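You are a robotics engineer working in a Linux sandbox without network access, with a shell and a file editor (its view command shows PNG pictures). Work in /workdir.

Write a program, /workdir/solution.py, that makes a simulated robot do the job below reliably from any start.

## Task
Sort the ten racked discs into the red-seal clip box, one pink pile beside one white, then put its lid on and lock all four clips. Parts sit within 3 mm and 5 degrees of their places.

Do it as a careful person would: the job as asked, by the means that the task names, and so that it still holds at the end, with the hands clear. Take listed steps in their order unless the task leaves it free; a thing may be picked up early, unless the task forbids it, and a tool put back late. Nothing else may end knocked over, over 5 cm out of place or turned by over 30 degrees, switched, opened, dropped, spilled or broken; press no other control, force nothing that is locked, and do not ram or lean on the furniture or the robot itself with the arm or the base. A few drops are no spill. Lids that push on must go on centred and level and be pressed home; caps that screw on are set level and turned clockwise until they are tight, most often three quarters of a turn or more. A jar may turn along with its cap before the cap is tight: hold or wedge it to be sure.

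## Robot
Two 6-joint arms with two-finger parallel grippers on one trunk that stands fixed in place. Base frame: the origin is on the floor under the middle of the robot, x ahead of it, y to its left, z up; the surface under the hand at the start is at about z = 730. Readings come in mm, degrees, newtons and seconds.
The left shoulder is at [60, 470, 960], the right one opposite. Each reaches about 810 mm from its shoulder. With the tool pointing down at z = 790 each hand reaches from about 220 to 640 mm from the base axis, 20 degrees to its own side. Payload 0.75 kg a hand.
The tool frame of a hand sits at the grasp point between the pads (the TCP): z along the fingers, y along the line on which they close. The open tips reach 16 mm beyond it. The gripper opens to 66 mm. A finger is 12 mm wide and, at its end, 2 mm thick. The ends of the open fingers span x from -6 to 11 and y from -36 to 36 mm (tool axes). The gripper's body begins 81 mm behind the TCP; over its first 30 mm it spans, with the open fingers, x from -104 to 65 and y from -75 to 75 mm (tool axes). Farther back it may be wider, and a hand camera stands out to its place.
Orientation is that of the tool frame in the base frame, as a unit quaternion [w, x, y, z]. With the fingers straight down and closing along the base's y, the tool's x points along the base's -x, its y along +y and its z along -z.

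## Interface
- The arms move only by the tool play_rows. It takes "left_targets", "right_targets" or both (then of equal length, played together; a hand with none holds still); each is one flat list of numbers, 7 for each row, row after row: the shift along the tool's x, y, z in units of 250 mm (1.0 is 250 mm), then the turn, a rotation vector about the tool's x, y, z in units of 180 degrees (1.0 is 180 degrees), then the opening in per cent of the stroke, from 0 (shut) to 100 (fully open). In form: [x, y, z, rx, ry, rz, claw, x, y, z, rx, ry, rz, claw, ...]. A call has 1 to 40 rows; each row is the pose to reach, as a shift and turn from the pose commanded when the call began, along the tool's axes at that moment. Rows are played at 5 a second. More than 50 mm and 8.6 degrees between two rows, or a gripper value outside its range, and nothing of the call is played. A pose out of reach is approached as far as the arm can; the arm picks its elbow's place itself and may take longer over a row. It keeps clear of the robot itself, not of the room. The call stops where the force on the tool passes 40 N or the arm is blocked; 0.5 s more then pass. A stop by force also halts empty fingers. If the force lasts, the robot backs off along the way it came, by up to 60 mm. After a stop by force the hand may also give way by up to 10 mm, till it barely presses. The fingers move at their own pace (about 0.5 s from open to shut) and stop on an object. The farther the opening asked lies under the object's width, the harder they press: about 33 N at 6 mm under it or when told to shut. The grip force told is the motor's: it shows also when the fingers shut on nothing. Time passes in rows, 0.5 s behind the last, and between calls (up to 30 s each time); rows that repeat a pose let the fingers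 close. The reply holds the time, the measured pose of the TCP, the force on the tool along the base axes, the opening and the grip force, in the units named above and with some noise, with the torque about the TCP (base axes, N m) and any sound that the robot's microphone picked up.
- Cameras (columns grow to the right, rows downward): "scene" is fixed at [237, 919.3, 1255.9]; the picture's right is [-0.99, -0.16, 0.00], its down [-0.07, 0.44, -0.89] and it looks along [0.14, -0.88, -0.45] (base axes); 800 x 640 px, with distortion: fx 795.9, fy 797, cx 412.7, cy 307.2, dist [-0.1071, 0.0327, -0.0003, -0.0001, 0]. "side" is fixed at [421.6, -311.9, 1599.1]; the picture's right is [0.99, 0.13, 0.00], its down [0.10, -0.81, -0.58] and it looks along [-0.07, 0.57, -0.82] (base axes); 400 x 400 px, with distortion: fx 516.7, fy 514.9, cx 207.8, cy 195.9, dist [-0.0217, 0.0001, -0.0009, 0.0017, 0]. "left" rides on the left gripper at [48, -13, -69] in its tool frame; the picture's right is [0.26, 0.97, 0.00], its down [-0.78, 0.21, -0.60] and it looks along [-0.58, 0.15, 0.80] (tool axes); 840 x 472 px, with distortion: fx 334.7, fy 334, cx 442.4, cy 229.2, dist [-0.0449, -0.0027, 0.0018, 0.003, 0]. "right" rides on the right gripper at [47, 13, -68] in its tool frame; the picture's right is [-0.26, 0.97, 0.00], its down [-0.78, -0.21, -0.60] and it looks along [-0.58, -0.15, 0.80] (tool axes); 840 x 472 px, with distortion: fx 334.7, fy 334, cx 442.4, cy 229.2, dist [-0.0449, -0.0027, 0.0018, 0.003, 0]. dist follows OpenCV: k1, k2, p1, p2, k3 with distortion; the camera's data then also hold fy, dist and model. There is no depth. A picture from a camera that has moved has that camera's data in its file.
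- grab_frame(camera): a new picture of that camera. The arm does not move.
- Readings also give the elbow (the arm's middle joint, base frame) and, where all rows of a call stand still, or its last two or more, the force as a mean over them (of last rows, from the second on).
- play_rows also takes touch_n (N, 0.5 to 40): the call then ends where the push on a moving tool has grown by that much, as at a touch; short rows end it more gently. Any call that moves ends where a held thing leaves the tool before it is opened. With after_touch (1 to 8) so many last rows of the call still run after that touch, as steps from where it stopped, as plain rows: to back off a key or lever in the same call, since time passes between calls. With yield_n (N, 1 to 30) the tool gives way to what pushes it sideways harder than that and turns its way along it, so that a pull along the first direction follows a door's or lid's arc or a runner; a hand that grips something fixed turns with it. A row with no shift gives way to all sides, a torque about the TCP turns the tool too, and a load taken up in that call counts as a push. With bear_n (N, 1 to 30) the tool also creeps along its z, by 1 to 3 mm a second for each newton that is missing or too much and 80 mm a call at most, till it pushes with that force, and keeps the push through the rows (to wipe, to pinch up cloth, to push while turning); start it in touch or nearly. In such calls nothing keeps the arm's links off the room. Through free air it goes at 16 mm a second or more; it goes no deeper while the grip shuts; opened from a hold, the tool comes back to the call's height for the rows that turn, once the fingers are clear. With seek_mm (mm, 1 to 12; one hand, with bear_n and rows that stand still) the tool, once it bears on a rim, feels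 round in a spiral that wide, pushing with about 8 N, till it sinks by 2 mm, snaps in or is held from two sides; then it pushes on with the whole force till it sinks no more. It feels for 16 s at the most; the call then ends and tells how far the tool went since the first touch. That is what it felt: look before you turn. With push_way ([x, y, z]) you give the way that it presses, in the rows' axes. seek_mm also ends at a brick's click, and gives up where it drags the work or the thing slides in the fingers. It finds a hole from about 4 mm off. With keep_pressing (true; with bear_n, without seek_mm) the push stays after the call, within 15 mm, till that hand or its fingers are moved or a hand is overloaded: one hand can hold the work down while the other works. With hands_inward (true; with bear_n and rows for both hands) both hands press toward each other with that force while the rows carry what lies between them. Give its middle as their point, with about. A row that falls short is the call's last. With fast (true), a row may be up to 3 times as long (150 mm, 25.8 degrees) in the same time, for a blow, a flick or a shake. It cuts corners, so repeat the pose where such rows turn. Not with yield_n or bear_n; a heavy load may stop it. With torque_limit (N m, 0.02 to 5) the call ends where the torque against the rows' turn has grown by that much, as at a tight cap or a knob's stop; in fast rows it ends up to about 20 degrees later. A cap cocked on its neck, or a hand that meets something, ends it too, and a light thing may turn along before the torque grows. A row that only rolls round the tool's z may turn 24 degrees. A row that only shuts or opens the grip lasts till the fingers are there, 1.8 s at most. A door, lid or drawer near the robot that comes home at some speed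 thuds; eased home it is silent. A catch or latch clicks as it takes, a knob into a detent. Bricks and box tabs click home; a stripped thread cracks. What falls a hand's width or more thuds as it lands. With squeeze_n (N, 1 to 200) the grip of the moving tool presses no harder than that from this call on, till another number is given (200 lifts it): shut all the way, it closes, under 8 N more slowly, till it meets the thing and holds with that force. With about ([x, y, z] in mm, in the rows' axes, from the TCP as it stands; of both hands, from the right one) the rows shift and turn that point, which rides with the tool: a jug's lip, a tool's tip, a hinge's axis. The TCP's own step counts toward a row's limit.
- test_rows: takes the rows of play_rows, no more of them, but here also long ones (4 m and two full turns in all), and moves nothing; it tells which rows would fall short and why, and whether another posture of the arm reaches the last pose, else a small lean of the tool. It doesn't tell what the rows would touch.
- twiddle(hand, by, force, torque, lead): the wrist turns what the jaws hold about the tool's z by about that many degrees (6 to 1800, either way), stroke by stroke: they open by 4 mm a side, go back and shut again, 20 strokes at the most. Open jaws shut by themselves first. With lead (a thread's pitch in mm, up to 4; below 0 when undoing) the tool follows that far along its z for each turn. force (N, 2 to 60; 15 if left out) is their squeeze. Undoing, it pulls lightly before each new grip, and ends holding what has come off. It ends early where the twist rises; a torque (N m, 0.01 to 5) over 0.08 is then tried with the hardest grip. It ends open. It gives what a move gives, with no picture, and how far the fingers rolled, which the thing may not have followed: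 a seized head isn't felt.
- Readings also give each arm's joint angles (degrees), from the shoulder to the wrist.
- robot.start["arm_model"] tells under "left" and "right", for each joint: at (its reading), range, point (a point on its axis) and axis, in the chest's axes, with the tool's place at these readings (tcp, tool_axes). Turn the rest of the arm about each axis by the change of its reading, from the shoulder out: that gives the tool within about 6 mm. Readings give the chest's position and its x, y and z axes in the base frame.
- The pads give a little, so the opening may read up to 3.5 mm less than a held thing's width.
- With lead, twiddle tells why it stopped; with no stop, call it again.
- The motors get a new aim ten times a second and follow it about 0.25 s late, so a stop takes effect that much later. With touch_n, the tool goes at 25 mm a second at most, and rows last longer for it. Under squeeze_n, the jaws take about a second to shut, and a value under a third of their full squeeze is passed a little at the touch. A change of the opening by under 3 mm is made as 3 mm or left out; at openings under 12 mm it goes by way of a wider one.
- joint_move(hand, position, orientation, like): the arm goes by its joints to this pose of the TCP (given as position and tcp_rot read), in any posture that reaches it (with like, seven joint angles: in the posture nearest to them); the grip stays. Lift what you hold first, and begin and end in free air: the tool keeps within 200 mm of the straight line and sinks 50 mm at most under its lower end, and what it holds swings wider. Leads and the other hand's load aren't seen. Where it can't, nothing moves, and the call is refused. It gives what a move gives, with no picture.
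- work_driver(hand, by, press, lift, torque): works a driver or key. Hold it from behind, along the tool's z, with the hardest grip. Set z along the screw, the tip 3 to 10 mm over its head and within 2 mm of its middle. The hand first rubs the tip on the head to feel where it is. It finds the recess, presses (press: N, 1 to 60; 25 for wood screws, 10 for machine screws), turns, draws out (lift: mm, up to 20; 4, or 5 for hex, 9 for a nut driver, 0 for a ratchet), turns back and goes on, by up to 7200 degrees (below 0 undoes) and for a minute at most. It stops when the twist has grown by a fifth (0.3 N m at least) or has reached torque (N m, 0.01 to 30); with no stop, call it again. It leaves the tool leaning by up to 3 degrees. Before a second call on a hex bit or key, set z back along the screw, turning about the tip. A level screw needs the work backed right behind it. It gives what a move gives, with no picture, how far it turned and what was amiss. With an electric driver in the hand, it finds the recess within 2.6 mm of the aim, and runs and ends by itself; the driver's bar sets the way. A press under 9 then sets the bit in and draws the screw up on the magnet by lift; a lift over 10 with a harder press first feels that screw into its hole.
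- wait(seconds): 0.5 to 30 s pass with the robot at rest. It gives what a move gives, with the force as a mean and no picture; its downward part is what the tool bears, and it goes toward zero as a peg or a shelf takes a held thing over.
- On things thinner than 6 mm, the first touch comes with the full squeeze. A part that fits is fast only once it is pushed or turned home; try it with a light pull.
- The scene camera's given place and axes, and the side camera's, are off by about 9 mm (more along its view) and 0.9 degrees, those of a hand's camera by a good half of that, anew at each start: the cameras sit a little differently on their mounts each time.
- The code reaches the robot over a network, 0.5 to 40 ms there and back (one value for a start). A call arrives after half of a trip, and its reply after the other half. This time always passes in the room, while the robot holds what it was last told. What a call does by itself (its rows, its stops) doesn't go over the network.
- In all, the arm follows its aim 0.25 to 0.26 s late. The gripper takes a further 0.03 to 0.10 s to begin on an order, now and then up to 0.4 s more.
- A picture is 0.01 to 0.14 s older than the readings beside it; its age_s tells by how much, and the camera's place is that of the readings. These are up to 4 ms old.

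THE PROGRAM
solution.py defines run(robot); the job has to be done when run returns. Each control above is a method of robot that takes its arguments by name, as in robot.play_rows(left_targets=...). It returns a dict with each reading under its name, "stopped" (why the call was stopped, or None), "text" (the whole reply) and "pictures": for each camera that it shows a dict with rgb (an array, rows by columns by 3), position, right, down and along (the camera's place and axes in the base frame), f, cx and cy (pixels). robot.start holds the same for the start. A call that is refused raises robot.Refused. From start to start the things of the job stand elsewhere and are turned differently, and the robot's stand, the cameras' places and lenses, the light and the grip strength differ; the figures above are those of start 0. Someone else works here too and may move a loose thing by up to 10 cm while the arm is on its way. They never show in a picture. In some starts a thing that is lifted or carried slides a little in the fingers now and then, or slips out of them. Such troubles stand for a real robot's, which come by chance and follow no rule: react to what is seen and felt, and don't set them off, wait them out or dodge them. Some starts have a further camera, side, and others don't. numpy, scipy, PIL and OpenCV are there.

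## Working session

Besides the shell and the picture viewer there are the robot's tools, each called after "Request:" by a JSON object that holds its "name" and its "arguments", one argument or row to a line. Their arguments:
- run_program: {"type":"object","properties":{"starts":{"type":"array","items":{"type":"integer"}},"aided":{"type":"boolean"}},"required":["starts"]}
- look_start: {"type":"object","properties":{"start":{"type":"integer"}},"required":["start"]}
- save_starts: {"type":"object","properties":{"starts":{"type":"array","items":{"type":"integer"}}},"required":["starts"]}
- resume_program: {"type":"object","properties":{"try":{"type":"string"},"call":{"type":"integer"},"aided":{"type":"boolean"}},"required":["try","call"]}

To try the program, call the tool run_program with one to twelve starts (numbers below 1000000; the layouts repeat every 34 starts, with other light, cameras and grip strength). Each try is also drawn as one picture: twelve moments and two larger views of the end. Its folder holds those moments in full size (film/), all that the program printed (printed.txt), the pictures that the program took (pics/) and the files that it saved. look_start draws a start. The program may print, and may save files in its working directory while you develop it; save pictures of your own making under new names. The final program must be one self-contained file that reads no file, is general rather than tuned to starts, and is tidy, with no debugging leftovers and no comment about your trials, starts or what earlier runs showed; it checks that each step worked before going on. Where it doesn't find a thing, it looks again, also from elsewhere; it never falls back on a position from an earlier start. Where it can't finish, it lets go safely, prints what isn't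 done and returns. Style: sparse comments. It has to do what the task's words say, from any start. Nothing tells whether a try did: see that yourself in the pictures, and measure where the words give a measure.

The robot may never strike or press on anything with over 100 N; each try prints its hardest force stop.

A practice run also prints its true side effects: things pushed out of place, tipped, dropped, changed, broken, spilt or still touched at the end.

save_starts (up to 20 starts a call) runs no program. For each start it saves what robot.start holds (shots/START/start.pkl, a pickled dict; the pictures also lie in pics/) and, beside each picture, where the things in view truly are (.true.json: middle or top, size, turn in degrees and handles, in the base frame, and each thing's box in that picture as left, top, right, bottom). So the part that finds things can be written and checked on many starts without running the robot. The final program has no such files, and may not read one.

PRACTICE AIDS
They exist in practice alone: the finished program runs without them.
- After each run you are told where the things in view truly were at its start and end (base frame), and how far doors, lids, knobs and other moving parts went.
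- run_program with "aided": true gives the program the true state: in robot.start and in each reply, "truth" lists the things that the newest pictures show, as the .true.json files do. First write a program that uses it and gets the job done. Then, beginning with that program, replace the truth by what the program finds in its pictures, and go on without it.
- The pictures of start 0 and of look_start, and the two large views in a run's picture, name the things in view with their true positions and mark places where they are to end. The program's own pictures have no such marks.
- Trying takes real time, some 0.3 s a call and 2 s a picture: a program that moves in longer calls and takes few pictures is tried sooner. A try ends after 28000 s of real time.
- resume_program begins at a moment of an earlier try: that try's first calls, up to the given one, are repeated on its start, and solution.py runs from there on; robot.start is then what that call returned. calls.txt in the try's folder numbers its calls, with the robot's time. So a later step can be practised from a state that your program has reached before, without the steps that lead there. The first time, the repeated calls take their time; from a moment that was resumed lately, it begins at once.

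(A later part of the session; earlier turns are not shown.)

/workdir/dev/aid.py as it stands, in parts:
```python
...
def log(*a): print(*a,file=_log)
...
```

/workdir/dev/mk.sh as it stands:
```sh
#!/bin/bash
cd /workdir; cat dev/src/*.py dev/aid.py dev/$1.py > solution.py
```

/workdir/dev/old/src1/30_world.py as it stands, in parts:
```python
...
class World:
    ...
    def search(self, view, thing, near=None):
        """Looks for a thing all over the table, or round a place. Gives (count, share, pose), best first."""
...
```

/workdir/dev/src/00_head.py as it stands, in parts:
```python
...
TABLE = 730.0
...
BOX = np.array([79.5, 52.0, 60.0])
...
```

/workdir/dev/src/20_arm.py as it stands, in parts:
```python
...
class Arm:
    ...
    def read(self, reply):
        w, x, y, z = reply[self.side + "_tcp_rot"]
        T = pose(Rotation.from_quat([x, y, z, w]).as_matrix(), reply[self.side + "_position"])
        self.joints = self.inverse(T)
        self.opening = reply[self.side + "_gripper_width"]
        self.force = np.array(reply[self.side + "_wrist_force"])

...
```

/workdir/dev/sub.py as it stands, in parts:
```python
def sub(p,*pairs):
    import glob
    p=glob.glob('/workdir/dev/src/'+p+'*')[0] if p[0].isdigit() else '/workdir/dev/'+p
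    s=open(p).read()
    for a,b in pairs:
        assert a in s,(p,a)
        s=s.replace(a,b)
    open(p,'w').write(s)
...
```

```bash
cd /workdir; cat dev/src/60_job.py
```

```text
# ------------------------------------------------------------------- grips

BITE = 11.0
PICKING, LOWERING, PINCHING, CLIPPING = 20.0, 28.0, 26.0, 27.0
SURVEY = (("left", 430, 230), ("left", 440, 60), ("left", 360, 20), ("left", 360, 200),
          ("right", 430, -70), ("right", 400, 50))
PILE_END = {"pink": 0, "white": 180}


def up(height):
    return shift(0, 0, height)


def disc_grip(D, flip, lean):
    return D @ spin(0, 0, flip) @ spin(0, lean, 0) @ up(DISC_R - BITE) @ DOWN @ shift(*-TIP)


def leaning(pile, way, tilt):
    """The frame at the top of a disc that stands on the pile's edge, by the end wall if way is 0.

    Its z runs down the disc, and its y out of the upper face.
    """
    return pile @ spin(0, 0, way) @ shift(DISC_R - 0.8, 0, 0) @ spin(0, -tilt, 0) @ up(2 * DISC_R) @ spin(0, 0, -90) @ DOWN


def disc_release(pile, height, way, tilt, flip):
    return (pile @ shift(-0.15 * height, 0, height + 1.5) @ inv(pile)
            @ leaning(pile, way, tilt) @ up(DISC_R) @ spin(0, 0, flip))


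def letting_down(pile, slope, way, tilt, flip):
    """The tool's pose, opened to LOWERING, at which the disc's top rests on the lower finger at this slope."""
    top = pose(leaning(pile, way, tilt)[:3, :3], leaning(pile, way, 90 - slope)[:3, 3])
    return top @ shift(0, LOWERING / 2, 8) @ spin(0, 0, flip) @ shift(*-TIP)


def lid_grip(end, side, flip, lean):
    """A pinch across a corner of the lid's ridge, in the lid's frame, with the outer finger the lower."""
    corner = level(72.8 * end, 45.3 * side, 4.8 * abs(np.sin(np.radians(lean))) - 2.0, np.degrees(np.arctan2(side, end)))
    return corner @ spin(0, 7, 0) @ spin(0, 0, flip) @ DOWN @ spin(0, lean, 0) @ shift(*-TIP)


def clip_grip(k, opening, slack, roll, along, flip, lean):
    """A grip in the lid's frame with one finger behind the ridge and the other, lower, on flap k."""
    inner = shift(HINGE[k % 2] - 11 - slack - 4.3 * np.tan(np.radians(roll)), along, -1.5)
    return (spin(0, 0, 90 * k) @ inner @ spin(0, roll, 0) @ shift(opening / 2, 0, 4.8 * abs(np.sin(np.radians(lean))))
            @ spin(0, 0, flip) @ DOWN @ spin(0, lean, 0) @ shift(*-TIP))


# --------------------------------------------------------------------- job

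class Job(Body):
    """The job as a series of steps, each chosen from the state that the last one left."""

    def __init__(self, robot):
        super().__init__(robot)
        self.counts = {"pink": 0, "white": 0}
        self.open_clips = {k: 0 for k in range(4)}
        self.lid_on = False
        self.lost = True
        self.last = self.arms["left"]

    def next_step(self):
        world = self.world
        if self.lost:
            return self.survey
        if isinstance(world.disc.parent, Arm):
            return self.lay_disc
        if world.racked:
            return self.pick_disc
        if isinstance(world.lid.parent, Arm):
            return self.lay_lid
        if not self.lid_on:
            return self.pick_lid
        return self.lock_clip if self.open_clips else None

    def progress(self):
        return sum(self.counts.values()) + self.lid_on - len(self.open_clips)

    def work(self):
        for arm in self.arms.values():
            self.calibrate(arm)
        best, idle = self.progress(), 0
        while self.next_step() and idle < 14:
            try:
                self.next_step()()
            except Trouble as trouble:
                print("Trying again:", trouble)
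                self.withdraw()
            idle = 0 if self.progress() > best else idle + 1
            best = max(best, self.progress())
            for arm in self.arms.values():
                arm.whim = 1.5 * max(idle - 2, 0)
        for arm in self.arms.values():
            self.park(arm)

    def withdraw(self):
        world = self.world
        for arm in self.arms.values():
            if arm.pose[2, 3] < 880:
                with contextlib.suppress(Trouble):
                    self.straight(arm, up(50) @ arm.pose, step=10)
        if not isinstance(world.disc.parent, Arm):
            world.drop_disc()

    # Finding things

    def calibrate(self, arm):
        """Finds how the hand's camera sits, from its own fingers against the wall."""
        best = 0, arm.given_mount
        for y, tilt in ((300, 35), (200, 45), (380, 25)):
            self.go(arm, shift(380, y * np.sign(arm.shoulder[1]), 1050) @ DOWN @ spin(0, -tilt, 0))
            shots = []
            for opening in (22, 44, 66):
                self.grip(arm, opening, 4)
                shots.append((View(arm.side, self.robot.grab_frame(camera=arm.side)["pictures"][arm.side]), arm.opening))
            mount, share = fit_mount(shots, arm.given_mount)
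            best = max(best, (share, mount), key=lambda fit: fit[0])
            if share > 0.78:
                break
        self.world.place(self.world.cameras[arm.side], best[1], parent=arm)

    def look(self, arm):
        """Takes a picture, and seeks what is no longer in its place. Returns the things seen."""
        world, view = self.world, self.picture(arm.side)
        held = self.held(arm)
        if held:
            world.doubt(held, 0.1 * SLIDING[held.kind])
        seen = world.update(view)
        if held and held not in seen and world.follow_slide(view, held):
            seen.append(held)
        for thing in (world.lid, *world.racks, world.box):
            if thing in seen or thing.parent is not None:
                continue
            if thing.local is None:
                found = (thing is world.lid or world.lid.local is not None) and world.find(view, thing)
            else:
                found = (thing.visible >= 50 or self.lost) and world.find(view, thing, thing.pose)
            if found:
                seen.append(thing)
        self.view = view
        return seen

    def viewpoint(self, arm, target, distance, R, opening, tried=()):
        """A free pose, turned about as by R, from which the hand's camera looks down on the target."""
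        world, options = self.world, []
        aside = -0.6 * np.sign(world.lid.local[1, 3]) if world.lid.parent is arm else 0
        for tilt, yaw in itertools.product(grid(*[(-30, -15, 0, 15, 30)] * 2, (0,)), range(0, 360, 30)):
            T = sighting(turn(tilt) @ turn(yaw * Z) @ R, world.cameras[arm.side].local, target, distance, aside)
            slant = np.degrees(np.arccos(np.clip(-T[2, 2], -1, 1)))
            cost = norm(tilt) / 10 + min(yaw, 360 - yaw) / 10 + max(slant - 15, 0) / 4
            options.append((cost + 15 * sum(gap(T, old)[1] < 45 for old in tried), [T], T))
        best = choose(arm, self.room(arm), options, max(arm.opening, opening or 0), need=8, ample=20)

    def survey(self):
        """Looks over the whole table with both hands."""
        world, views, seen = self.world, [], set()
        wanted = {thing for thing in world.things[:4] if thing.parent is None}
        for distance, yaw in ((420, 0), (360, 30), (450, -30)):
            for side, x, y in SURVEY:
                arm = self.arms[side]
                opening = None if self.held(arm) else STROKE
                T = self.viewpoint(arm, (x, y, TABLE), distance, turn(yaw * Z) @ DOWN[:3, :3], opening)
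                if T is not None:
                    self.travel(arm, T, opening)
                    now = self.look(arm)
                    seen.update(now)
                    views += [self.view] * (world.lid in now)
            if wanted <= seen:
                break
        else:
            raise Trouble("not everything was found on the table")
        self.lost = False
        if world.block_pose is None:
            world.block_pose = world.lid.pose @ up(-LID_ON_BLOCK)
            world.wall = table_edge(views, world.lid.pose) or world.lid.pose[0, 3] + 75

    def sight(self, arm, thing, R, opening=None):
        """Looks at a thing from above with the tool turned about as by R; if need be, from other places."""
        tried = []
        for distance in (220, 290, 360, 260):
            target = thing.pose[:3, 3] + (BOX[2] if thing is self.world.box else 0) * Z
            T = self.viewpoint(arm, target, distance, R, opening, tried)
            if T is not None:
                tried.append(T)
                self.travel(arm, T, opening)
                seen = self.look(arm)
                if thing in seen and thing.count >= 35:
                    return seen
        self.lost = True
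        raise Trouble(f"the {thing.kind} is not where it was")

    def arrive(self, arm, goal, thing, opening=None, signs=()):
        """Travels to goal(), over a thing, and makes sure that the thing is still there."""
        aimed = goal()
        self.travel(arm, aimed, opening)
        if not {thing, *signs} & set(self.look(arm)):
            self.sight(arm, thing, aimed[:3, :3])
            if gap(aimed, goal())[0] < 15:
                self.travel(arm, goal())
                self.look(arm)
        if gap(aimed, goal())[0] >= 15:
            raise Trouble(f"the {thing.kind} has moved")

    def approach(self, arm, goal, heights, wanted=()):
        """Comes down to goal(0) in stages, and corrects the aim from a picture at each."""
        for height in heights:
            self.straight(arm, goal(height), step=10)
            self.nudge(arm, goal(height), within=1.2, tries=2)
            aimed, seen = goal(height), self.look(arm)
            if wanted and not set(wanted) & set(seen):
                raise Trouble(f"the {wanted[0].kind} was lost from sight")
            if gap(aimed, goal(height))[0] > 8:
                raise Trouble("the aim has shifted")
        self.nudge(arm, goal(heights[-1]))

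    # Discs

    def pile_frame(self, colour):
        """The frame on top of a pile, with x toward its end of the box."""
        return spin(0, 0, PILE_END[colour]) @ shift(PILE_X, 0, BOX_FLOOR + DISC_PITCH * self.counts[colour])

    def plan_pick(self, arm, room, D):
        options = []
        for plan in itertools.product((0, 180), range(-70, 71, 10)):
            G = disc_grip(D, *plan)
            options.append((abs(plan[1]) / 15, [G, up(75) @ G], plan))
        return choose(arm, room, options, PICKING, need=3)

    def plan_lay(self, arm, colour, held):
        pile, options = self.world.box.pose @ self.pile_frame(colour), []
        for plan in itertools.product((0, -15, 15, -30, 30), range(0, 41, 8), (0, 180)):
            poses = [disc_release(pile, h, *plan) @ inv(held) for h in (75, 0)] + [letting_down(pile, 16, *plan)]
            options.append((abs(plan[0]) / 3 + abs(plan[1] - 26) / 6, poses, plan))
        return choose(arm, Room(self.world), options, (2, 2, LOWERING), need=2, ample=7)

    def choose_disc(self):
        world, choices, room = self.world, [], Room(self.world)
        lays = {(arm, colour): self.plan_lay(arm, colour, shift(*TIP + (DISC_R - BITE) * Z))
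                for arm in self.arms.values() for colour in self.counts}
        for arm, disc in itertools.product(self.arms.values(), world.racked):
            pick, lay = self.plan_pick(arm, room, disc.rack.pose @ disc.seat), lays[arm, disc.colour]
            if pick:
                choices.append((pick[0] + (lay[0] if lay else 30) + 4 * (arm is not self.last), arm, disc, pick[1]))
        if not choices:
            raise Trouble("no arm reaches a disc")
        return min(choices, key=lambda choice: choice[0])[1:]

    def take_disc(self, arm):
        self.grip(arm, 0, 4)
        centre = (inv(arm.pose) @ self.world.disc.pose)[:3, 3] * (1, 0, 1)
        self.world.place(self.world.disc, shift(*centre), (1.5, 0.4, 1.0, 0.6, 0.01, 0.6), arm)

    def pick_disc(self):
        world = self.world
        arm, disc, plan = self.choose_disc()
        self.last, world.current = arm, disc
        world.place(world.disc, disc.seat, (1.5, 1, 0.5, 1.5, 0.01, 0.8), disc.rack)

        def goal(height=75):
            return up(height) @ disc_grip(world.disc.pose, *plan)

        self.arrive(arm, goal, disc.rack, PICKING, [world.disc])
        self.approach(arm, goal, (28, 0), [world.disc])
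        self.take_disc(arm)
        world.racked.remove(disc)
        self.straight(arm, up(30) @ arm.pose, step=7, rest=0)
        self.straight(arm, up(45) @ arm.pose, step=20, rest=2)
        if world.disc not in self.look(arm) and arm.opening < 0.1:
            world.racked.append(disc)
            world.drop_disc()
            raise Trouble("the fingers came up empty")

    def hand_over(self, giver):
        """Passes the disc to the other hand, in the air between the two."""
        world, choices = self.world, []
        taker = next(arm for arm in self.arms.values() if arm is not giver)
        sign, room = np.sign(giver.shoulder[1]), Room(world)
        held = shift(*world.disc.local[:3, 3])
        for y, yaw in itertools.product((-40, 0, 40), (-15, 0, 15)):
            centre = level(360, y, 930, 90 + yaw)
            gives = [(0, [T], T) for T in (centre @ spin(0, 60 * sign, 0) @ spin(0, 0, flip) @ DOWN @ inv(held)
                                           for flip in (0, 180))]
            takes = [(0, [G, G @ up(-70)], G) for G in (disc_grip(centre, 0, -60 * sign),
                                                        disc_grip(centre, 180, 60 * sign))]
            give, take = choose(giver, room, gives, 26), choose(taker, room, takes, 30)
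            if give and take:
                choices.append((give[0] + take[0], give[1], take[1]))
        if not choices:
            raise Trouble("the hands cannot meet")
        _, give, take = min(choices, key=lambda choice: choice[0])
        grip = inv(give @ world.disc.local) @ take
        self.travel(giver, give)
        self.look(giver)

        def goal(back):
            return world.disc.pose @ grip @ up(-back)

        self.go(taker, goal(70), 30)
        self.look(taker)
        self.approach(taker, goal, (30, 0), [world.disc])
        self.take_disc(taker)
        self.grip(giver, 26)
        self.straight(giver, giver.pose @ up(-60), step=12)
        self.look(taker)

    def lay_disc(self):
        world = self.world
        arm, colour = world.disc.parent, world.current.colour
        best = self.plan_lay(arm, colour, world.disc.local)
        if not best:
            return self.hand_over(arm)

        def goal(height=75):
            return disc_release(world.box.pose @ self.pile_frame(colour), height, *best[1]) @ inv(world.disc.local)

        self.arrive(arm, goal, world.box)
        if world.current.colour != colour:
            return
        self.approach(arm, goal, (20, 0))
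        R = arm.pose[:3, :3]
        self.grip(arm, 9, 2)
        world.drop_disc()
        pile = world.box.pose @ self.pile_frame(colour)
        rise = DISC_PITCH * (max(self.counts.values()) - self.counts[colour])
        world.place(world.piles[colour], self.pile_frame(colour) @ up(DISC_T / 2) @ spin(90, 0, 0),
                    (3, 0.2, 3, 0.2, 0.01, 0.2), world.box)
        self.counts[colour] += 1
        slopes = np.linspace(74 - best[1][1], np.degrees(np.arcsin((13 + rise) / (2 * DISC_R))), 6)
        self.straight(arm, *[letting_down(pile, slope, *best[1]) for slope in slopes], step=6, opening=LOWERING)
        back = arm.pose @ up(-14)
        self.straight(arm, back, step=5, rest=0)
        self.straight(arm, up(60) @ back, step=20)
        self.sight(arm, world.box, R, STROKE)

    # Lid

    def lid_seat(self, half_turn):
        return self.world.box.pose @ spin(0, 0, half_turn) @ up(LID_ON_BOX)

    def lid_misfit(self):
        """How far the lid's corners lie beside and above their seat, at the most."""
        L = self.world.lid.pose
        seat = min(map(self.lid_seat, (0, 180)), key=lambda S: gap(S, L)[1])
        corners = grid((-1, 1), (-1, 1), (0,)) * (*LID - 5, 1)
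        off = apply(inv(seat) @ L, corners) - corners
        return abs(off[:, :2]).max(), off[:, 2].max()

    def plan_lid(self, arm):
        world, options = self.world, []
        rooms = Room(world, [world.lid, world.box]), Room(world, [world.lid])
        for plan in itertools.product((1, -1), (1, -1), (90, -90), range(-30, 31, 10)):
            grip = lid_grip(*plan)
            cost = abs(plan[3]) / 3 + 8 * (inv(grip)[1, 3] * arm.given_mount[1, 3] > 0)
            G = world.lid.pose @ grip
            pick = choose(arm, rooms[world.lid.height < TABLE + BOX[2]], [(cost, [G, up(50) @ G], 0)], PINCHING)
            seats = [self.lid_seat(half_turn) @ grip for half_turn in (0, 180)]
            lay = pick and choose(arm, rooms[0], [(0, [S, up(50) @ S], 0) for S in seats], PINCHING)
            if lay:
                options.append((pick[0] + lay[0], arm, plan))
        return options

    def pick_lid(self):
        world = self.world
        options = [option for arm in self.arms.values() for option in self.plan_lid(arm)]
        if not options:
            raise Trouble("no arm reaches both the lid and the box")
        _, arm, plan = min(options, key=lambda option: option[0])

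        def goal(height=50):
            return up(height) @ world.lid.pose @ lid_grip(*plan)

        self.arrive(arm, goal, world.lid, PINCHING)
        self.approach(arm, goal, (24, 9), [world.lid])
        for height in (5, 2, 0):
            self.nudge(arm, goal(height), within=0.3, tries=1)
        self.send(arm, [arm.command] * 6, [23, 20, 17, 0, 0, 0])
        if not 8 < arm.opening < 20:
            self.grip(arm, PINCHING)
            raise Trouble("the fingers missed the lid's ridge")
        self.lid_slides(arm)
        world.box.tracked = True
        self.straight(arm, up(15) @ arm.pose, step=4, rest=0)
        self.straight(arm, up(40) @ arm.pose, step=10, rest=2)
        self.look(arm)

    def lid_slides(self, arm):
        """The lid is in the fingers, and may have turned about the pinch."""
        world = self.world
        local = inv(arm.pose) @ world.lid.pose
        world.place(world.lid, local, (0.3,) * 6, arm)
        A = adjoint(shift(*-TIP) @ local)
        world.cover[world.block[world.lid], world.block[world.lid]] += A @ np.diag(np.square((2, 1.5, 1.5, 4, 4, 3))) @ A.T

    def lay_lid(self):
        world = self.world
        arm = world.lid.parent

        def seat(half_turn):
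            return self.lid_seat(half_turn) @ inv(world.lid.local)

        options = [(0, [seat(a), up(45) @ seat(a)], a) for a in (0, 180)]
        best = choose(arm, Room(world, [world.box]), options, PINCHING)
        if not best:
            raise Trouble("the box is out of the arm's reach")

        def goal(height):
            return up(height) @ seat(best[1])

        before = world.box.pose
        self.sight(arm, world.box, goal(0)[:3, :3])
        if gap(before, world.box.pose)[0] > 10:
            raise Trouble("the box has moved")
        self.travel(arm, goal(40))
        self.look(arm)
        self.approach(arm, goal, (12,), [world.lid])
        for height, tries in ((9, 2), (7, 2), (5, 1), (2.5, 1), (0, 1)):
            self.nudge(arm, goal(height), within=0.3, tries=tries)
        self.grip(arm, PINCHING - 2)
        world.place(world.lid, world.lid.pose, (2, 2, 3, 2, 2, 1.5))
        world.lid.height, world.box.tracked = TABLE + LID_ON_BOX, False
        for pile in world.piles.values():
            pile.tracked = False
        self.straight(arm, up(40) @ arm.pose, step=8)
        for yaw in (0, 60):
            self.sight(arm, world.lid, turn(yaw * Z) @ arm.pose[:3, :3], STROKE)
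        beside, above = self.lid_misfit()
        if beside > 2.6 or above > 2.6:
            raise Trouble("the lid is not seated")
        self.lid_on = True
        world.place(world.lid, level(*world.lid.pose[:2, 3], world.lid.height, heading(world.lid.pose)), RESTING)
        world.place(world.box, up(-LID_ON_BOX), parent=world.lid)

    # Clips

    def plan_clip(self, arm, k):
        L, options = self.world.lid.pose, []
        spread = FLAP_HALF[k % 2] - 22
        for plan in itertools.product((20, 25, 30, 35), (0, -spread, spread), (90, -90), range(-40, 41, 10)):
            G = L @ clip_grip(k, CLIPPING, 2.5, *plan)
            cost = abs(plan[0] - 32) / 1.5 + abs(plan[1]) / 8 + abs(plan[3]) / 5
            options.append((cost, [G, G @ up(-25) @ up(-20)], plan))
        return choose(arm, Room(self.world, [self.world.lid, self.world.box]), options, CLIPPING)

    def lock_clip(self):
        world = self.world
        plans = {(arm, k): self.plan_clip(arm, k) for arm in self.arms.values() for k in self.open_clips}
        choices = [(best[0] + 4 * (arm is not self.last) + 20 * self.open_clips[k], arm, k, best[1])
                   for (arm, k), best in plans.items() if best]
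        if not choices:
            raise Trouble("no arm reaches a clip")
        _, arm, k, plan = min(choices, key=lambda choice: choice[0])
        self.last = arm
        outward = (world.lid.pose @ spin(0, 0, 90 * k))[:3, 0]

        def goal(height=45, opening=CLIPPING, slack=2.5):
            return shift(*height * (Z + 0.2 * outward)) @ world.lid.pose @ clip_grip(k, opening, slack, *plan)

        self.arrive(arm, goal, world.lid, CLIPPING)
        self.approach(arm, goal, (22,), [world.lid])
        self.straight(arm, goal(0), step=4)
        clicks, self.open_clips[k] = self.clicks, self.open_clips[k] + 1
        commands = []
        for opening, slack in ((27, 2.5), (24, 1), (21, 0), (18, 0)):
            q = arm.aim(goal(0, opening, slack))
            commands.append(q - arm.lags(q).mean(0) + arm.lean(q, TIP, -10 * (Z + 0.2 * outward)))
        self.send(arm, commands[:1] + commands + commands[-1:] * 4, [27, 27, 24, 21, 18, 0, 0, 0, 0], pressing=True)
        q = arm.aim(goal(0, 24, 2))
        self.send(arm, [q - arm.lags(q).mean(0)] * 3, [21, 24, CLIPPING], pressing=True)
        self.straight(arm, arm.pose @ up(-45), step=9)
        world.doubt(world.lid, 3 * RESTING)
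        if self.clicks == clicks:
            raise Trouble("a clip did not click")
        del self.open_clips[k]


def run(robot):
    Job(robot).work()
```

```bash
cd /workdir; cat dev/aid.py dev/e8.py dev/full.py dev/discs.py dev/smoke.py dev/lg.sh dev/sub.py dev/rep.py dev/t_plan.py
```

```text
import re,pickle,time,sys,types,os,traceback
np.set_printoptions(precision=1,suppress=True,linewidth=200)
_m=types.ModuleType('sol'); sys.modules['sol']=_m
def _register():
    for _n,_c in list(globals().items()):
        if isinstance(_c,type) and _c.__module__ in(__name__,'sol','builtins') and _n in('Arm','World','Thing','Disc','Job','Dbg','E','View','Trouble'):
            _c.__module__='sol'; setattr(_m,_n,_c)
_log=open('log.txt','w',buffering=1)
def log(*a): print(*a,file=_log)
def truth(rep):
    t=rep.get('truth',[]); return t['things'] if isinstance(t,dict) else t
class Proxy:
    def __init__(s,r,n=0): s._r=r; s.n=n; s.t=0; s.pic=0; s.reply=r.start; s.things=[]; s.known={re.sub(r'[-\d.]+','',l)[:25] for l in r.start['text'].split('\n')}
    def __getattr__(s,k):
        a=getattr(s._r,k)
        if k in('start','Refused'): return a
        def call(*x,**kw):
            s.n+=1; rep=a(*x,**kw); s.reply=rep; s.t=rep.get("time_s",s.t)
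            if k=='grab_frame': s.things=truth(rep); s.pic+=1
            extra=[l[:200] for l in rep['text'].split('\n') if 'heard' in l or re.sub(r'[-\d.]+','',l)[:25] not in s.known]
            s.known|={re.sub(r'[-\d.]+','',l)[:25] for l in extra}
            if extra or rep['stopped']: log(f'   #{s.n}',k,rep['stopped'],extra)
            return rep
        return call
def mark(view,world,name,seen=()):
    im=(255*(np.clip(view.rgb[:,:,::-1],0,255)/255.)**.7).astype(np.uint8).copy()
    for t in world.things:
        if t.local is None or not t.tracked: continue
        uv=view.pixels(apply(t.pose,world.outline(view,t).points))
        for p in uv[view.shows(uv)] if len(uv) else ():
            if abs(p).max()<2000: cv2.circle(im,(int(p[0]*16),int(p[1]*16)),12,(0,255,0) if t in seen else (0,0,255),-1,cv2.LINE_AA,4)
    cv2.imwrite(name+'.jpg',im,[1,88])
def perr(T,t): return np.r_[T[:2,3]-t['centre'][:2],(heading(T)-t['yaw']+90)%180-90]
class Done(Exception): pass
class Dbg(Job):
    def lid_misfit(s):
        m=super().lid_misfit(); log('  misfit',np.round(m,1),untwist(inv(s.world.box.pose)@s.world.lid.pose)); return m
    most=7; stop_at=None
    def names(s):
        w=s.world; return {w.racks[0]:'r0',w.racks[1]:'r1',w.box:'box',w.lid:'lid',w.disc:'disc',w.piles['pink']:'P',w.piles['white']:'W'}
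    def save(s,name):
        r=s.robot; s.robot=None; v=s.__dict__.pop('view',None); s.pic=r.pic; s.truth=r.things; _register(); pickle.dump(s,open(name+'.pkl','wb')); s.robot=r; s.view=v
    def look(s,arm,*a,**k):
        s.save(f'l{s.robot.n+1:04d}')
        b=arm.pose; t=time.process_time(); seen=super().look(arm,*a,**k); t=time.process_time()-t; s.report(arm,b,seen,t); return seen
    def report(s,arm,b,seen,t):
        w=s.world; n=s.robot.n; mark(s.view,w,f'v{n:04d}',seen); N=s.names()
        o=f'  #{n} {arm.side[0]} t{t:.1f} o{arm.opening:.1f} corr{arm.pose[:3,3]-b[:3,3]} '+' '.join(f"{'' if x in seen else '!'}{N[x]}:{x.count}/{x.visible}" for x in w.things if x.local is not None and x.tracked and (x.visible>=10 or x in seen))
        for x,nm in((w.box,'red-seal clip box'),(w.lid,'red-seal lid')):
            for tr in s.robot.things:
                if tr['name']==nm and x.local is not None and x in seen: o+=f' E{N[x]}{perr(x.pose,tr)}'
        if isinstance(w.disc.parent,Arm): o+=f' held{untwist(w.disc.local)[:4]}'
        B=s.true_box()
        if isinstance(w.disc.parent,Arm) and B is not None and norm(w.disc.pose[:2,3]-B[:2,3])<100:
            e=(inv(w.box.pose)@w.disc.pose)[:3,3]; ds=[apply(inv(B),t['centre']) for t in s.robot.things if t['name']=='greeting disc']
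            if ds: o+=f' inbox{e} err{e-min(ds,key=lambda d:norm(d-e))}'
        if isinstance(w.lid.parent,Arm): o+=f' heldlid{w.lid.local[:3,3]} tilt{np.degrees(w.lid.pose[2,:2])}'
        log(o)
    def next_step(s):
        f=super().next_step()
        if f is None: return None
        if f.__name__==s.stop_at: s.save(f's{s.robot.n:04d}'); log('stop',s.robot.n); raise Done()
        def step():
            r=s.robot; s.save(f's{r.n:04d}')
            w=s.world
            log(f'== #{r.n} {f.__name__} t={r.t:.0f} wall={w.wall:.0f}',' '.join(f'{d.red/max(d.weight,1):.2f}' for d in w.racked+[w.current]*bool(w.current)))
            try: f()
            except Trouble as e:
                log('TROUBLE',e); s.nt=getattr(s,'nt',0)+1
                if s.nt>=s.most: raise Done()
                raise
            s.after(f.__name__)
        return step
    def true_box(s):
        B=[t for t in s.robot.things if t['name']=='red-seal clip box']
        if not B or s.world.box.local is None: return None
        B=level(*B[0]['centre'][:2],TABLE,B[0]['yaw'])
        return B@spin(0,0,180) if B[:,0]@s.world.box.pose[:,0]<0 else B
    def plan_lay(s,arm,colour,held):
        b=super().plan_lay(arm,colour,held)
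        if s.world.disc.parent is arm: log('  plan',colour,b)
        return b
    def after(s,name):
        w=s.world; B=s.true_box()
        if name=='lay_disc' and B is not None:
            ds=[(apply(inv(B),t['centre']),t['tilt']) for t in s.robot.things if t['name']=='greeting disc']
            log('  true piles',' '.join(f'{p}'+('' if t in(0,180) else f'T{t}') for p,t in sorted(ds,key=lambda d:(d[0][0]>0,d[0][2])) if abs(p[0])<75 and abs(p[1])<50))
        if name in('pick_lid','lay_lid'): log('  ',np.round(s.lid_misfit(),1) if w.box.parent is None else '',[(t['name'][9:],t['centre'],t['yaw'],t['tilt']) for t in s.robot.things if t['name'].startswith('red-seal')])
        if name=='lay_disc': log('  est piles',[p.local[:2,3] for p in w.piles.values() if p.local is not None])
def revive(robot,path):
    _register(); j=pickle.load(open(path,'rb')); j.robot=Proxy(robot,int(path[-8:-4])); return j
def guarded(f):
    try: f()
    except Done: pass
    except Exception: log(traceback.format_exc()); print(traceback.format_exc()[-900:])
def lidtruth(j): return [(t['centre'],t['yaw'],t['tilt']) for t in j.robot.things if t['name'].startswith('red-seal')]
def snap(j,arm,what):
    v=j.picture(arm.side); mark(v,j.world,f'v{j.robot.n:04d}'); w=j.world
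    log(f'  #{j.robot.n}',what,'tip in lid',apply(inv(w.lid.pose)@arm.pose,TIP),'lid in box',untwist(inv(w.box.pose)@w.lid.pose),f'o{arm.opening:.1f}',lidtruth(j))
class E(Dbg):
    skip=1
    def send(s,arm,c,o,**k):
        shut=list(o[:2])==[23,20]; opn=s.world.lid.parent is arm and o[0]==24
        if shut or opn: snap(s,arm,'before')
        super().send(arm,c,o,**k)
        if shut or opn: snap(s,arm,'after')
    def next_step(s):
        r=s.world.racked; s.world.racked=[]
        try: return super().next_step()
        finally: s.world.racked=r
def run(robot):
    j=E(Proxy(robot)); j.stop_at='lock_clip'; j.most=3; guarded(j.work)
def run(robot):
    guarded(Dbg(Proxy(robot)).work)
def run(robot):
    j=Dbg(Proxy(robot)); j.stop_at='lock_clip'; guarded(j.work)
# smoke.py START... : runs solution.py against perfect kinematics with the vision stubbed out
import sys,os,tempfile,pickle,glob,json,numpy as np,time
L={}; exec(open('/workdir/dev/load.py').read(),L)
src=open('/workdir/solution.py').read()
class Refused(Exception): pass
def trial(s,wall=None,quiet=False):
    os.chdir(tempfile.mkdtemp()); G={'__name__':'<run_path>'}; exec(compile(src,'solution.py','exec'),G); g=type('g',(),{k:staticmethod(v) if callable(v) and not isinstance(v,type) else v for k,v in G.items() if not k.startswith('__')})
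    lay=L['layout'](s); st=L['start'](s)
    class Robot:
        def __init__(r):
            r.start=dict(st); r.start.setdefault('text',''); r.Refused=Refused; r.n=0; r.rows=0; r.job=None
            r.k={h:g.Arm(h,st) for h in g.SIDES}; r.T={h:a.forward(a.joints) for h,a in r.k.items()}; r.o={h:66. for h in g.SIDES}
        def reply(r,text=''):
            r.n+=1; o={'text':text,'stopped':None,'time_s':r.rows/5}
            for h,T in r.T.items():
                k=r.k[h]; q=k.inverse(T); assert (q>g.JOINT_LOW-12).all() and (q<g.JOINT_HIGH+8).all(),(h,q); T=k.forward(q+k.lags(q).mean(0))
                x,y,z,w=g.Rotation.from_matrix(T[:3,:3]).as_quat(); o.update({h+'_tcp_rot':[w,x,y,z],h+'_position':T[:3,3],h+'_gripper_width':r.o[h],h+'_wrist_force':[0,0,0]})
            return o
        def play_rows(r,left_targets=None,right_targets=None,**k):
            text=''
            for h,v in(('left',left_targets),('right',right_targets)):
                if v is None: continue
                v=np.reshape(v,(-1,7)); assert 1<=len(v)<=40; r.rows+=len(v)+2.5; Ts=[r.T[h]]+[r.T[h]@g.twist(np.r_[x[:3]*250,x[3:6]*180]) for x in v]
                for a,b in zip(Ts,Ts[1:]): d,an=g.gap(a,b); assert d<50 and an<8.6,(d,an)
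                j=r.job; r.T[h]=Ts[-1]; lo=0.3 if j.world.racked and not getattr(j,'skip',0) or j.world.current else 15
                r.o[h]=max(v[-1,6]*.66,lo)
                if j.lid_on and r.T[h][2,3]<815: text='heard: click'
            return r.reply(text)
        def joint_move(r,hand,position,orientation):
            w,x,y,z=orientation; r.T[hand]=g.pose(g.Rotation.from_quat([x,y,z,w]).as_matrix(),position); return r.reply()
        def wait(r,seconds): return r.reply()
        def grab_frame(r,camera):
            p=dict(st['pictures'][camera]); p['rgb']=p['rgb'][:40,:40]; r.n+=1; return {'pictures':{camera:p},'text':'','stopped':None}
    r=Robot(); init=g.Body.__init__
    def new_init(j,robot): init(j,robot); r.job=j
    g.Body.__init__=new_init
    def update(w,view,things=None):
        if w.lid.local is None:
            w.place(w.box,lay['box']); w.place(w.lid,lay['lid'])
            for a,b in zip(w.racks,lay['racks']): w.place(a,b)
            for i,d in enumerate(w.racked): d.weight=1; d.red=.2*(i%5 in(0,2,3))
        ts=[t for t in w.things if t.local is not None and t.tracked]
        for t in ts: t.count=t.visible=99; t.share=1
        return ts
    g.World.update=update; G['fit_mount']=lambda shots,m:(m,1); G['table_edge']=lambda v,l:wall or l[0,3]+185
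    if 'mark' in G: G['mark']=lambda *a:None
    t=time.time(); G['run'](r); j=r.job
    print(s,'calls',r.n,f't={r.rows/5:.0f} cpu={time.time()-t:.0f}',j.counts,j.lid_on,list(j.open_clips),flush=True)
    return j
if __name__=='__main__':
    for a in sys.argv[1:]:
        a=[int(x) for x in a.split(':')]; trial(*a)
#!/bin/bash
# lg.sh RUN_start FROM_PATTERN [lines]
awk "/$2/{f=1} f" /workdir/runs/$1/log.txt | grep -v "mean force\|joints allow" | sed -E 's/ (r0|r1|!r0|!r1|P|W|!P|!W):[0-9]+\/[0-9]+//g; s/ t[0-9.]+ / /; s/corr\[[^]]*\]//; s/ E(box|lid)\[[^]]*\]//g; s/\.0([],)])/\1/g; s/  +/ /g; s/wall=.*//' | cut -c1-${4:-200} | head -${3:-24}
def sub(p,*pairs):
    import glob
    p=glob.glob('/workdir/dev/src/'+p+'*')[0] if p[0].isdigit() else '/workdir/dev/'+p
    s=open(p).read()
    for a,b in pairs:
        assert a in s,(p,a)
        s=s.replace(a,b)
    open(p,'w').write(s)
def between(p,a,b,new):
    import glob
    p=glob.glob('/workdir/dev/src/'+p+'*')[0] if p[0].isdigit() else '/workdir/dev/'+p
    s=open(p).read(); i=s.index(a); j=s.index(b,i) if b else len(s)
    open(p,'w').write(s[:i]+new+s[j:])
import os,tempfile
exec(open('/workdir/dev/load.py').read())
_d=os.getcwd(); os.chdir(tempfile.mkdtemp()); exec(open('/workdir/dev/aid.py').read()); os.chdir(_d); E=type('E',(Dbg,),{}); _register()
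class Replay:
    def __init__(s,run,j): s.files=sorted((f for f in glob.glob(run+'/pics/*.png') if '/000_' not in f),key=lambda f:int(f.split('/')[-1].split('_')[0])); s.pic=j.pic; s.n=0; s.things=j.truth
    def grab_frame(s,camera):
        f=s.files[s.pic]; s.pic+=1; assert camera in f,f
        p=json.load(open(f[:-3]+'json')); p['rgb']=cv2.imread(f)[:,:,::-1]; s.file=f
        return {'pictures':{camera:p}}
def folder(run): return glob.glob(f'/workdir/runs/{run}' if '_' in str(run) else f'/workdir/runs/{run:03d}_*')[0]
def at(run,n):
    run=folder(run); j=pickle.load(open(f'{run}/l{n:04d}.pkl','rb')); j.robot=Replay(run,j)
    side=j.robot.files[j.pic].split('_')[-1][:-4]
    return j,j.arms.get(side)
def step(run,n): return pickle.load(open(f'{folder(run)}/s{n:04d}.pkl','rb'))
def looks(run): return [int(f[-8:-4]) for f in sorted(glob.glob(f'{folder(run)}/l[0-9]*.pkl'))]
exec(open('/workdir/dev/load.py').read())
class R: pass
def job(s):
    r=R(); r.start=start(s); j=Job(r); L=layout(s); w=j.world
    w.place(w.box,L['box']); w.place(w.lid,L['lid'])
    for a,b in zip(w.racks,L['racks']): w.place(a,b)
    w.block_pose=w.lid.pose@up(-LID_ON_BLOCK); w.wall=w.lid.pose[0,3]+185
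    return j
if __name__=='__main__':
  for s in range(34):
    t=time.time(); j=job(s); w=j.world; held=shift(*TIP+(DISC_R-BITE)*Z); room=Room(w)
    o=f'{s:2d} '
    lay={}
    for h,a in j.arms.items():
        lay[h]=[j.plan_lay(a,c,held) for c in('pink','white')]
        o+=h[0]+':'+' '.join('   -----  ' if not l else f'{l[0]:3.0f}/{l[1][0]:3d},{l[1][1]:2d}' for l in lay[h])+' '
    for d in w.racked:
        p={h:j.plan_pick(a,room,d.rack.pose@d.seat) for h,a in j.arms.items()}
        ok=[(p[h][0]+max(l[0] for l in lay[h]),h) for h in SIDES if p[h] and all(lay[h])]
        o+=f'{min(ok)[1][0]}{min(ok)[0]:<3.0f}' if ok else ('!'+''.join(h[0] for h in SIDES if p[h])).ljust(4)
    w.racked=[]
    op=[x for a in j.arms.values() for x in j.plan_lid(a)]
    b=min(op,key=lambda x:x[0]) if op else None
    print(o,'lid',b and (round(b[0]),b[1].side[0],b[2]),f'{time.time()-t:.1f}s',flush=True)
```

```bash
cd /workdir; sed -i "s/j.stop_at='lock_clip'; j.most=3/j.stop_at=None; j.most=5/" dev/e8.py; dev/mk.sh e8; time python3 dev/smoke.py 3 8; cat dev/load.py
```

```text
Traceback (most recent call last):
  File "solution.py", line 1682, in guarded
    try: f()
         ~^^
  File "solution.py", line 1194, in work
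    self.next_step()()
    ~~~~~~~~~~~~~~~~^^
  File "solution.py", line 1656, in step
    try: f()
         ~^^
  File "solution.py", line 1474, in pick_lid
    options = [option for arm in self.arms.values() for option in self.plan_lid(arm)]
                                                                  ~~~~~~~~~~~~~^^^^^
  File "solution.py", line 1465, in plan_lid
    pick = choose(arm, rooms[world.lid.height < TABLE + BOX[2]], [(cost, [G, up(50) @ G], 0)], PINCHING)
                       ~~~~~^^^^^^^^^^^^^^^^^^^^^^^^^^^^^^^^^^^
TypeError: tuple indices must be integers or slices, not numpy.bool

3 calls 30 t=34 cpu=0 {'pink': 0, 'white': 0} False [0, 1, 2, 3]
Traceback (most recent call last):
  File "solution.py", line 1682, in guarded
    try: f()
         ~^^
  File "solution.py", line 1194, in work
    self.next_step()()
    ~~~~~~~~~~~~~~~~^^
  File "solution.py", line 1656, in step
    try: f()
         ~^^
  File "solution.py", line 1474, in pick_lid
    options = [option for arm in self.arms.values() for option in self.plan_lid(arm)]
                                                                  ~~~~~~~~~~~~~^^^^^
  File "solution.py", line 1465, in plan_lid
    pick = choose(arm, rooms[world.lid.height < TABLE + BOX[2]], [(cost, [G, up(50) @ G], 0)], PINCHING)
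                       ~~~~~^^^^^^^^^^^^^^^^^^^^^^^^^^^^^^^^^^^
TypeError: tuple indices must be integers or slices, not numpy.bool

8 calls 30 t=34 cpu=0 {'pink': 0, 'white': 0} False [0, 1, 2, 3]
import glob,pickle,json,time,sys
for _f in sorted(glob.glob('/workdir/dev/src/*.py')): exec(compile(open(_f).read(),_f,'exec'))
np.set_printoptions(precision=2,suppress=True,linewidth=170)
def start(s): return pickle.load(open(f'/workdir/shots/{s}/start.pkl','rb'))
def layout(s):
    th={}
    for f in glob.glob(f'/workdir/shots/{s%34}/pics/*.true.json'):
        for t in json.load(open(f))['things']: th[(t['name'],tuple(t['centre']))]=t
    th=list(th.values()); o={}
    for k,n,z in(('box','red-seal clip box',TABLE),('lid','red-seal lid',TABLE+LID_ON_BLOCK)):
        t=[t for t in th if t['name']==n][0]; o[k]=level(*t['centre'][:2],z,t['yaw'])
    ds=[t for t in th if t['name']=='greeting disc']; ds.sort(key=lambda t:-t['centre'][1])
    o['racks']=[level(*np.mean([t['centre'][:2] for t in g],0),TABLE,g[0]['yaw']) for g in(ds[:5],ds[5:])]
    return o
def perr(T,U): return np.r_[T[:2,3]-U[:2,3],(heading(T)-heading(U)+90)%180-90]
real	0m1.172s
user	0m1.193s
sys	0m0.096s
```

```bash
cd /workdir; grep -n "TROUBLE" runs/018_start1/log.txt | head -3; awk '/== #/{l=NR} {a[NR]=$0} /TROUBLE/{for(i=l-12;i<=NR+25;i++) if(i<=NR) print a[i]; exit}' runs/018_start1/log.txt | cut -c1-260; ls runs/018_start1 | head -20
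```

```text
125:TROUBLE the left arm did not get there (it fell short)
130:TROUBLE the left arm did not get there (it fell short)
135:TROUBLE the left arm did not get there (it fell short)
  plan pink (np.float64(2.5264297077976097), (0, 24, 0))
  #285 r t0.3 o0.4 corr[-0.2 -0.   0.2] r0:31/39 r1:16/19 box:60/91 disc:22/33 !P:20/49 W:30/60 Ebox[ 3.3 -3.  -0.9] held[ 2.9 -0.1 41.  -0. ] inbox[ 44.4  -0.5 118. ] err[ 0.3  0.2 -1. ]
  #289 r t0.7 o0.4 corr[-0.   0.2  0.1] r0:33/39 !box:30/60 disc:23/33 !P:14/33 W:25/46 held[ 1.6 -0.1 44.4  0.3] inbox[53.6 -1.3 59.5] err[ 2.2 -0.9 -3.5]
  #292 r t0.6 o0.4 corr[-0.1  0.1  0.1] r0:34/38 !box:25/50 disc:19/33 P:19/38 W:23/40 held[ 1.8 -0.1 44.5  0.3] inbox[55.5  0.8 42.6] err[ 2.7 -0.5 -3.4]
  #301 r t0.1 o65.5 corr[ 0.1 -0.2  0.2] r0:35/41 r1:29/37 box:112/135 lid:98/160 P:36/60 W:53/60 Ebox[ 3.1 -3.  -0.8] Elid[ 3.1 -4.4 -0.5]
  true piles [-36.9   0.9   3. ] [-35.9   0.7   5. ] [35.2  0.5  3. ] [34.7 -1.4  4. ] [34.9 -0.5  6. ] [34.7 -1.4  7. ] [35.4  1.5  9. ] [34.2  0.7 10. ]
  est piles [array([35.4,  1.5]), array([-34.8,   0.7])]
== #301 pick_disc t=407 wall=636 0.01 0.02
  #304 l t0.1 o19.9 corr[-2.7 -0.8 -0.6] r1:25/38 disc:19/24
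  #308 l t0.1 o19.9 corr[-0.1  0.  -0.1] r1:29/41 disc:21/33
  #311 l t0.6 o19.9 corr[ 0.1 -0.1  0.4] !r1:23/53 disc:21/38
  #316 l t0.3 o0.4 corr[-0.3  0.1 -0.3] r1:35/37 disc:19/30 held[-0.   0.4 35.1 -0.7]
== #316 lay_disc t=430 wall=636 0.01 0.01
  plan white (np.float64(2.8615840303294497), (0, 24, 180))
  #318 l t0.3 o0.4 corr[ 0.5 -0.  -0.1] r1:45/59 box:46/79 disc:20/30 P:42/60 !W:21/51 Ebox[ 2.3 -2.6 -0.7] held[ 2.6  0.4 30.8 -0.8] inbox[-40.6   3.1 117.2] err[ 4.   0.3 10.2]
  #322 l t0.2 o0.4 corr[-0.   0.1  0.1] r1:40/48 !box:20/34 disc:18/30 P:24/43 W:24/36 held[ 2.5  0.5 30.9 -0.9] inbox[-52.4  -0.3  58.3] err[ 4.3  0.  10.3]
  #326 l t0.4 o0.4 corr[ 0. -0.  0.] r1:32/45 !box:0/24 !disc:18/31 !P:4/27 !W:1/35 held[ 2.5  0.5 30.9 -0.9] inbox[-58.4  -2.3  45.4] err[-3.6 -1.5 10.4]
TROUBLE the left arm did not get there (it fell short)
calls.txt
film
film.png
l0033.pkl
l0035.pkl
l0037.pkl
l0039.pkl
l0042.pkl
l0044.pkl
l0047.pkl
l0049.pkl
l0051.pkl
l0058.pkl
l0060.pkl
l0064.pkl
l0068.pkl
l0077.pkl
l0079.pkl
l0083.pkl
l0086.pkl
```

```bash
cd /workdir; cat dev/tile.py; python3 dev/tile.py 0.8 2 1 runs/018_start1/v0308.jpg runs/018_start1/v0311.jpg runs/018_start1/v0316.jpg runs/018_start1/v0318.jpg runs/018_start1/v0289.jpg runs/018_start1/v0326.jpg
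```

```text
import sys,cv2,numpy as np
# tile.py scale ncols gamma files...
sc=float(sys.argv[1]); nc=int(sys.argv[2]); g=float(sys.argv[3]); ims=[]
for f in sys.argv[4:]:
    crop=None
    if '@' in f: f,c=f.split('@'); crop=[int(x) for x in c.split(',')]
    im=cv2.imread(f)
    if crop: im=im[crop[1]:crop[3],crop[0]:crop[2]]
    im=(255*(im/255.)**g).astype(np.uint8)
    im=cv2.resize(im,None,fx=sc,fy=sc,interpolation=cv2.INTER_AREA if sc<1 else cv2.INTER_CUBIC)
    cv2.putText(im,f.split('/')[-1][:-4],(5,15),0,0.5,(0,255,255),1); ims.append(im)
H=max(i.shape[0] for i in ims); W=max(i.shape[1] for i in ims)
ims=[cv2.copyMakeBorder(i,0,H-i.shape[0],0,W-i.shape[1],0) for i in ims]
while len(ims)%nc: ims.append(ims[0]*0)
cv2.imwrite('/workdir/dev/m.png',np.vstack([np.hstack(ims[i:i+nc]) for i in range(0,len(ims),nc)]))
```

View /workdir/dev/m.png

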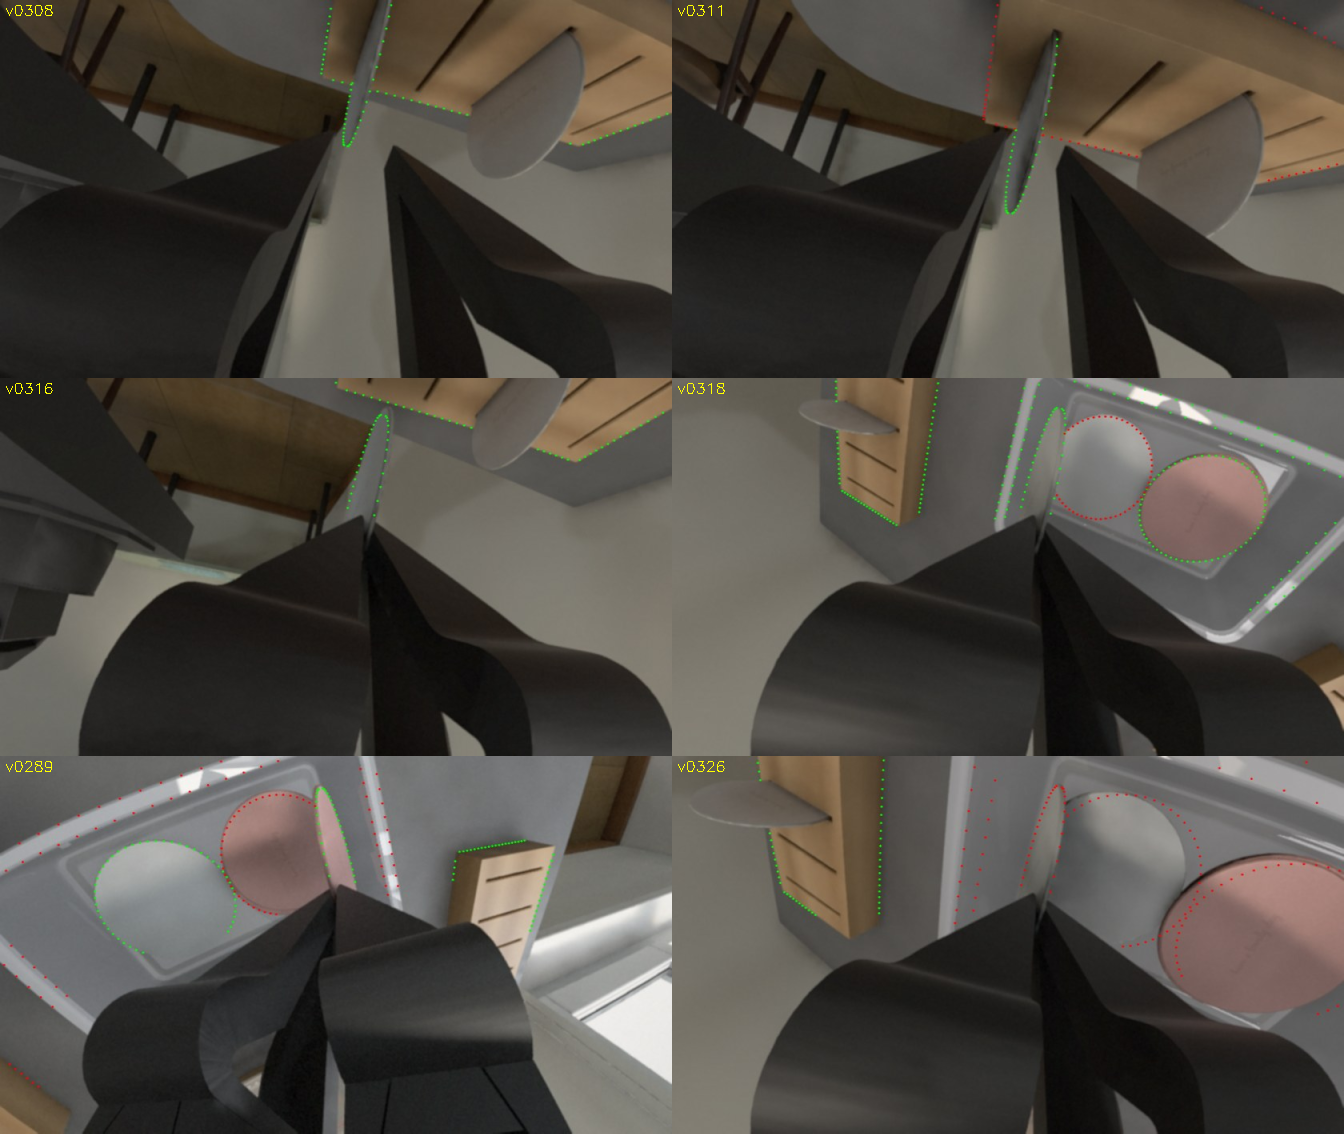

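```bash
cd /workdir; python3 - <<'E'
import re,glob
for f in sorted(glob.glob('runs/018_start*/log.txt')):
    o=[];first=False
    for l in open(f):
        if l.startswith('=='): first='lay_disc' in l
        m=re.search(r'held\[([^\]]*)\].*err\[([^\]]*)\]',l)
        if m and first:
            h=[float(x) for x in m[1].split()]; e=[float(x) for x in m[2].split()]; first=False
            o.append(f'{h[0]:.0f},{h[2]:.0f}/{e[1]:.0f},{e[2]:.0f}')
    print(f.split('/')[1],' '.join(o[:11]))
E
python3 - <<'E'
exec(open('/workdir/dev/sub.py').read())
sub('60',("rooms[world.lid.height < TABLE + BOX[2]]","rooms[int(world.lid.height < TABLE + BOX[2])]"))
E
dev/mk.sh e8; time python3 dev/smoke.py 3 8
```

```text
018_start1 5,36/-0,6 2,33/-0,2 2,39/-1,-0 2,39/3,-0 1,41/2,-0 4,40/0,-0 3,40/1,-1 3,41/0,-1 3,31/0,10 3,31/2,10 3,31/-0,10
018_start14 2,39/0,-0 2,40/-1,-1 2,40/-0,-1 3,42/0,-0 3,40/1,-0 2,42/0,-1 3,41/0,-1 4,41/-1,-2 3,41/0,-1 2,41/0,0
018_start18 3,40/-1,-1 2,41/0,-0 2,40/-0,0 3,39/-2,0 1,43/-1,-2 2,41/-0,-2 4,42/-1,-1 3,40/-0,-1 0,41/-0,-1 4,39/-0,-0
018_start2 3,42/-0,1 3,42/-0,0 1,40/-1,-0 3,43/1,-0 4,43/-0,-0 3,40/-2,-2 3,40/-0,-2 4,40/-1,-2 3,40/-0,-2 4,40/0,-1
018_start29 1,41/-1,-1 3,40/-1,-0 3,40/-1,0 3,41/-0,-1 4,40/0,0 3,41/0,-1 3,40/0,-0 2,41/-0,-0 3,40/-0,0 2,40/1,1
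018_start3 3,40/-1,-1 2,41/-0,-1 3,42/-1,-2 3,38/-1,-0 4,42/0,-2 3,38/-0,0 3,40/-0,-1 4,40/-0,-0 4,41/1,-1 5,41/-0,-0
018_start4 3,41/-1,-0 2,41/-0,1 4,42/-1,1 2,42/1,-0 2,41/1,-0 4,41/0,-0 3,41/-1,-1 3,40/0,0 -2,38/0,-0 1,40/-0,0
018_start8 2,42/-1,-0 3,39/1,0 4,41/-0,0 4,41/-0,0 3,42/0,-0 -1,40/-0,-0 2,40/-0,0 1,41/-0,0 2,41/-1,1 2,41/-1,-0
3 calls 117 t=156 cpu=2 {'pink': 0, 'white': 0} True []
8 calls 115 t=165 cpu=2 {'pink': 0, 'white': 0} True []
real	0m4.301s
user	0m5.150s
sys	0m0.048s
```

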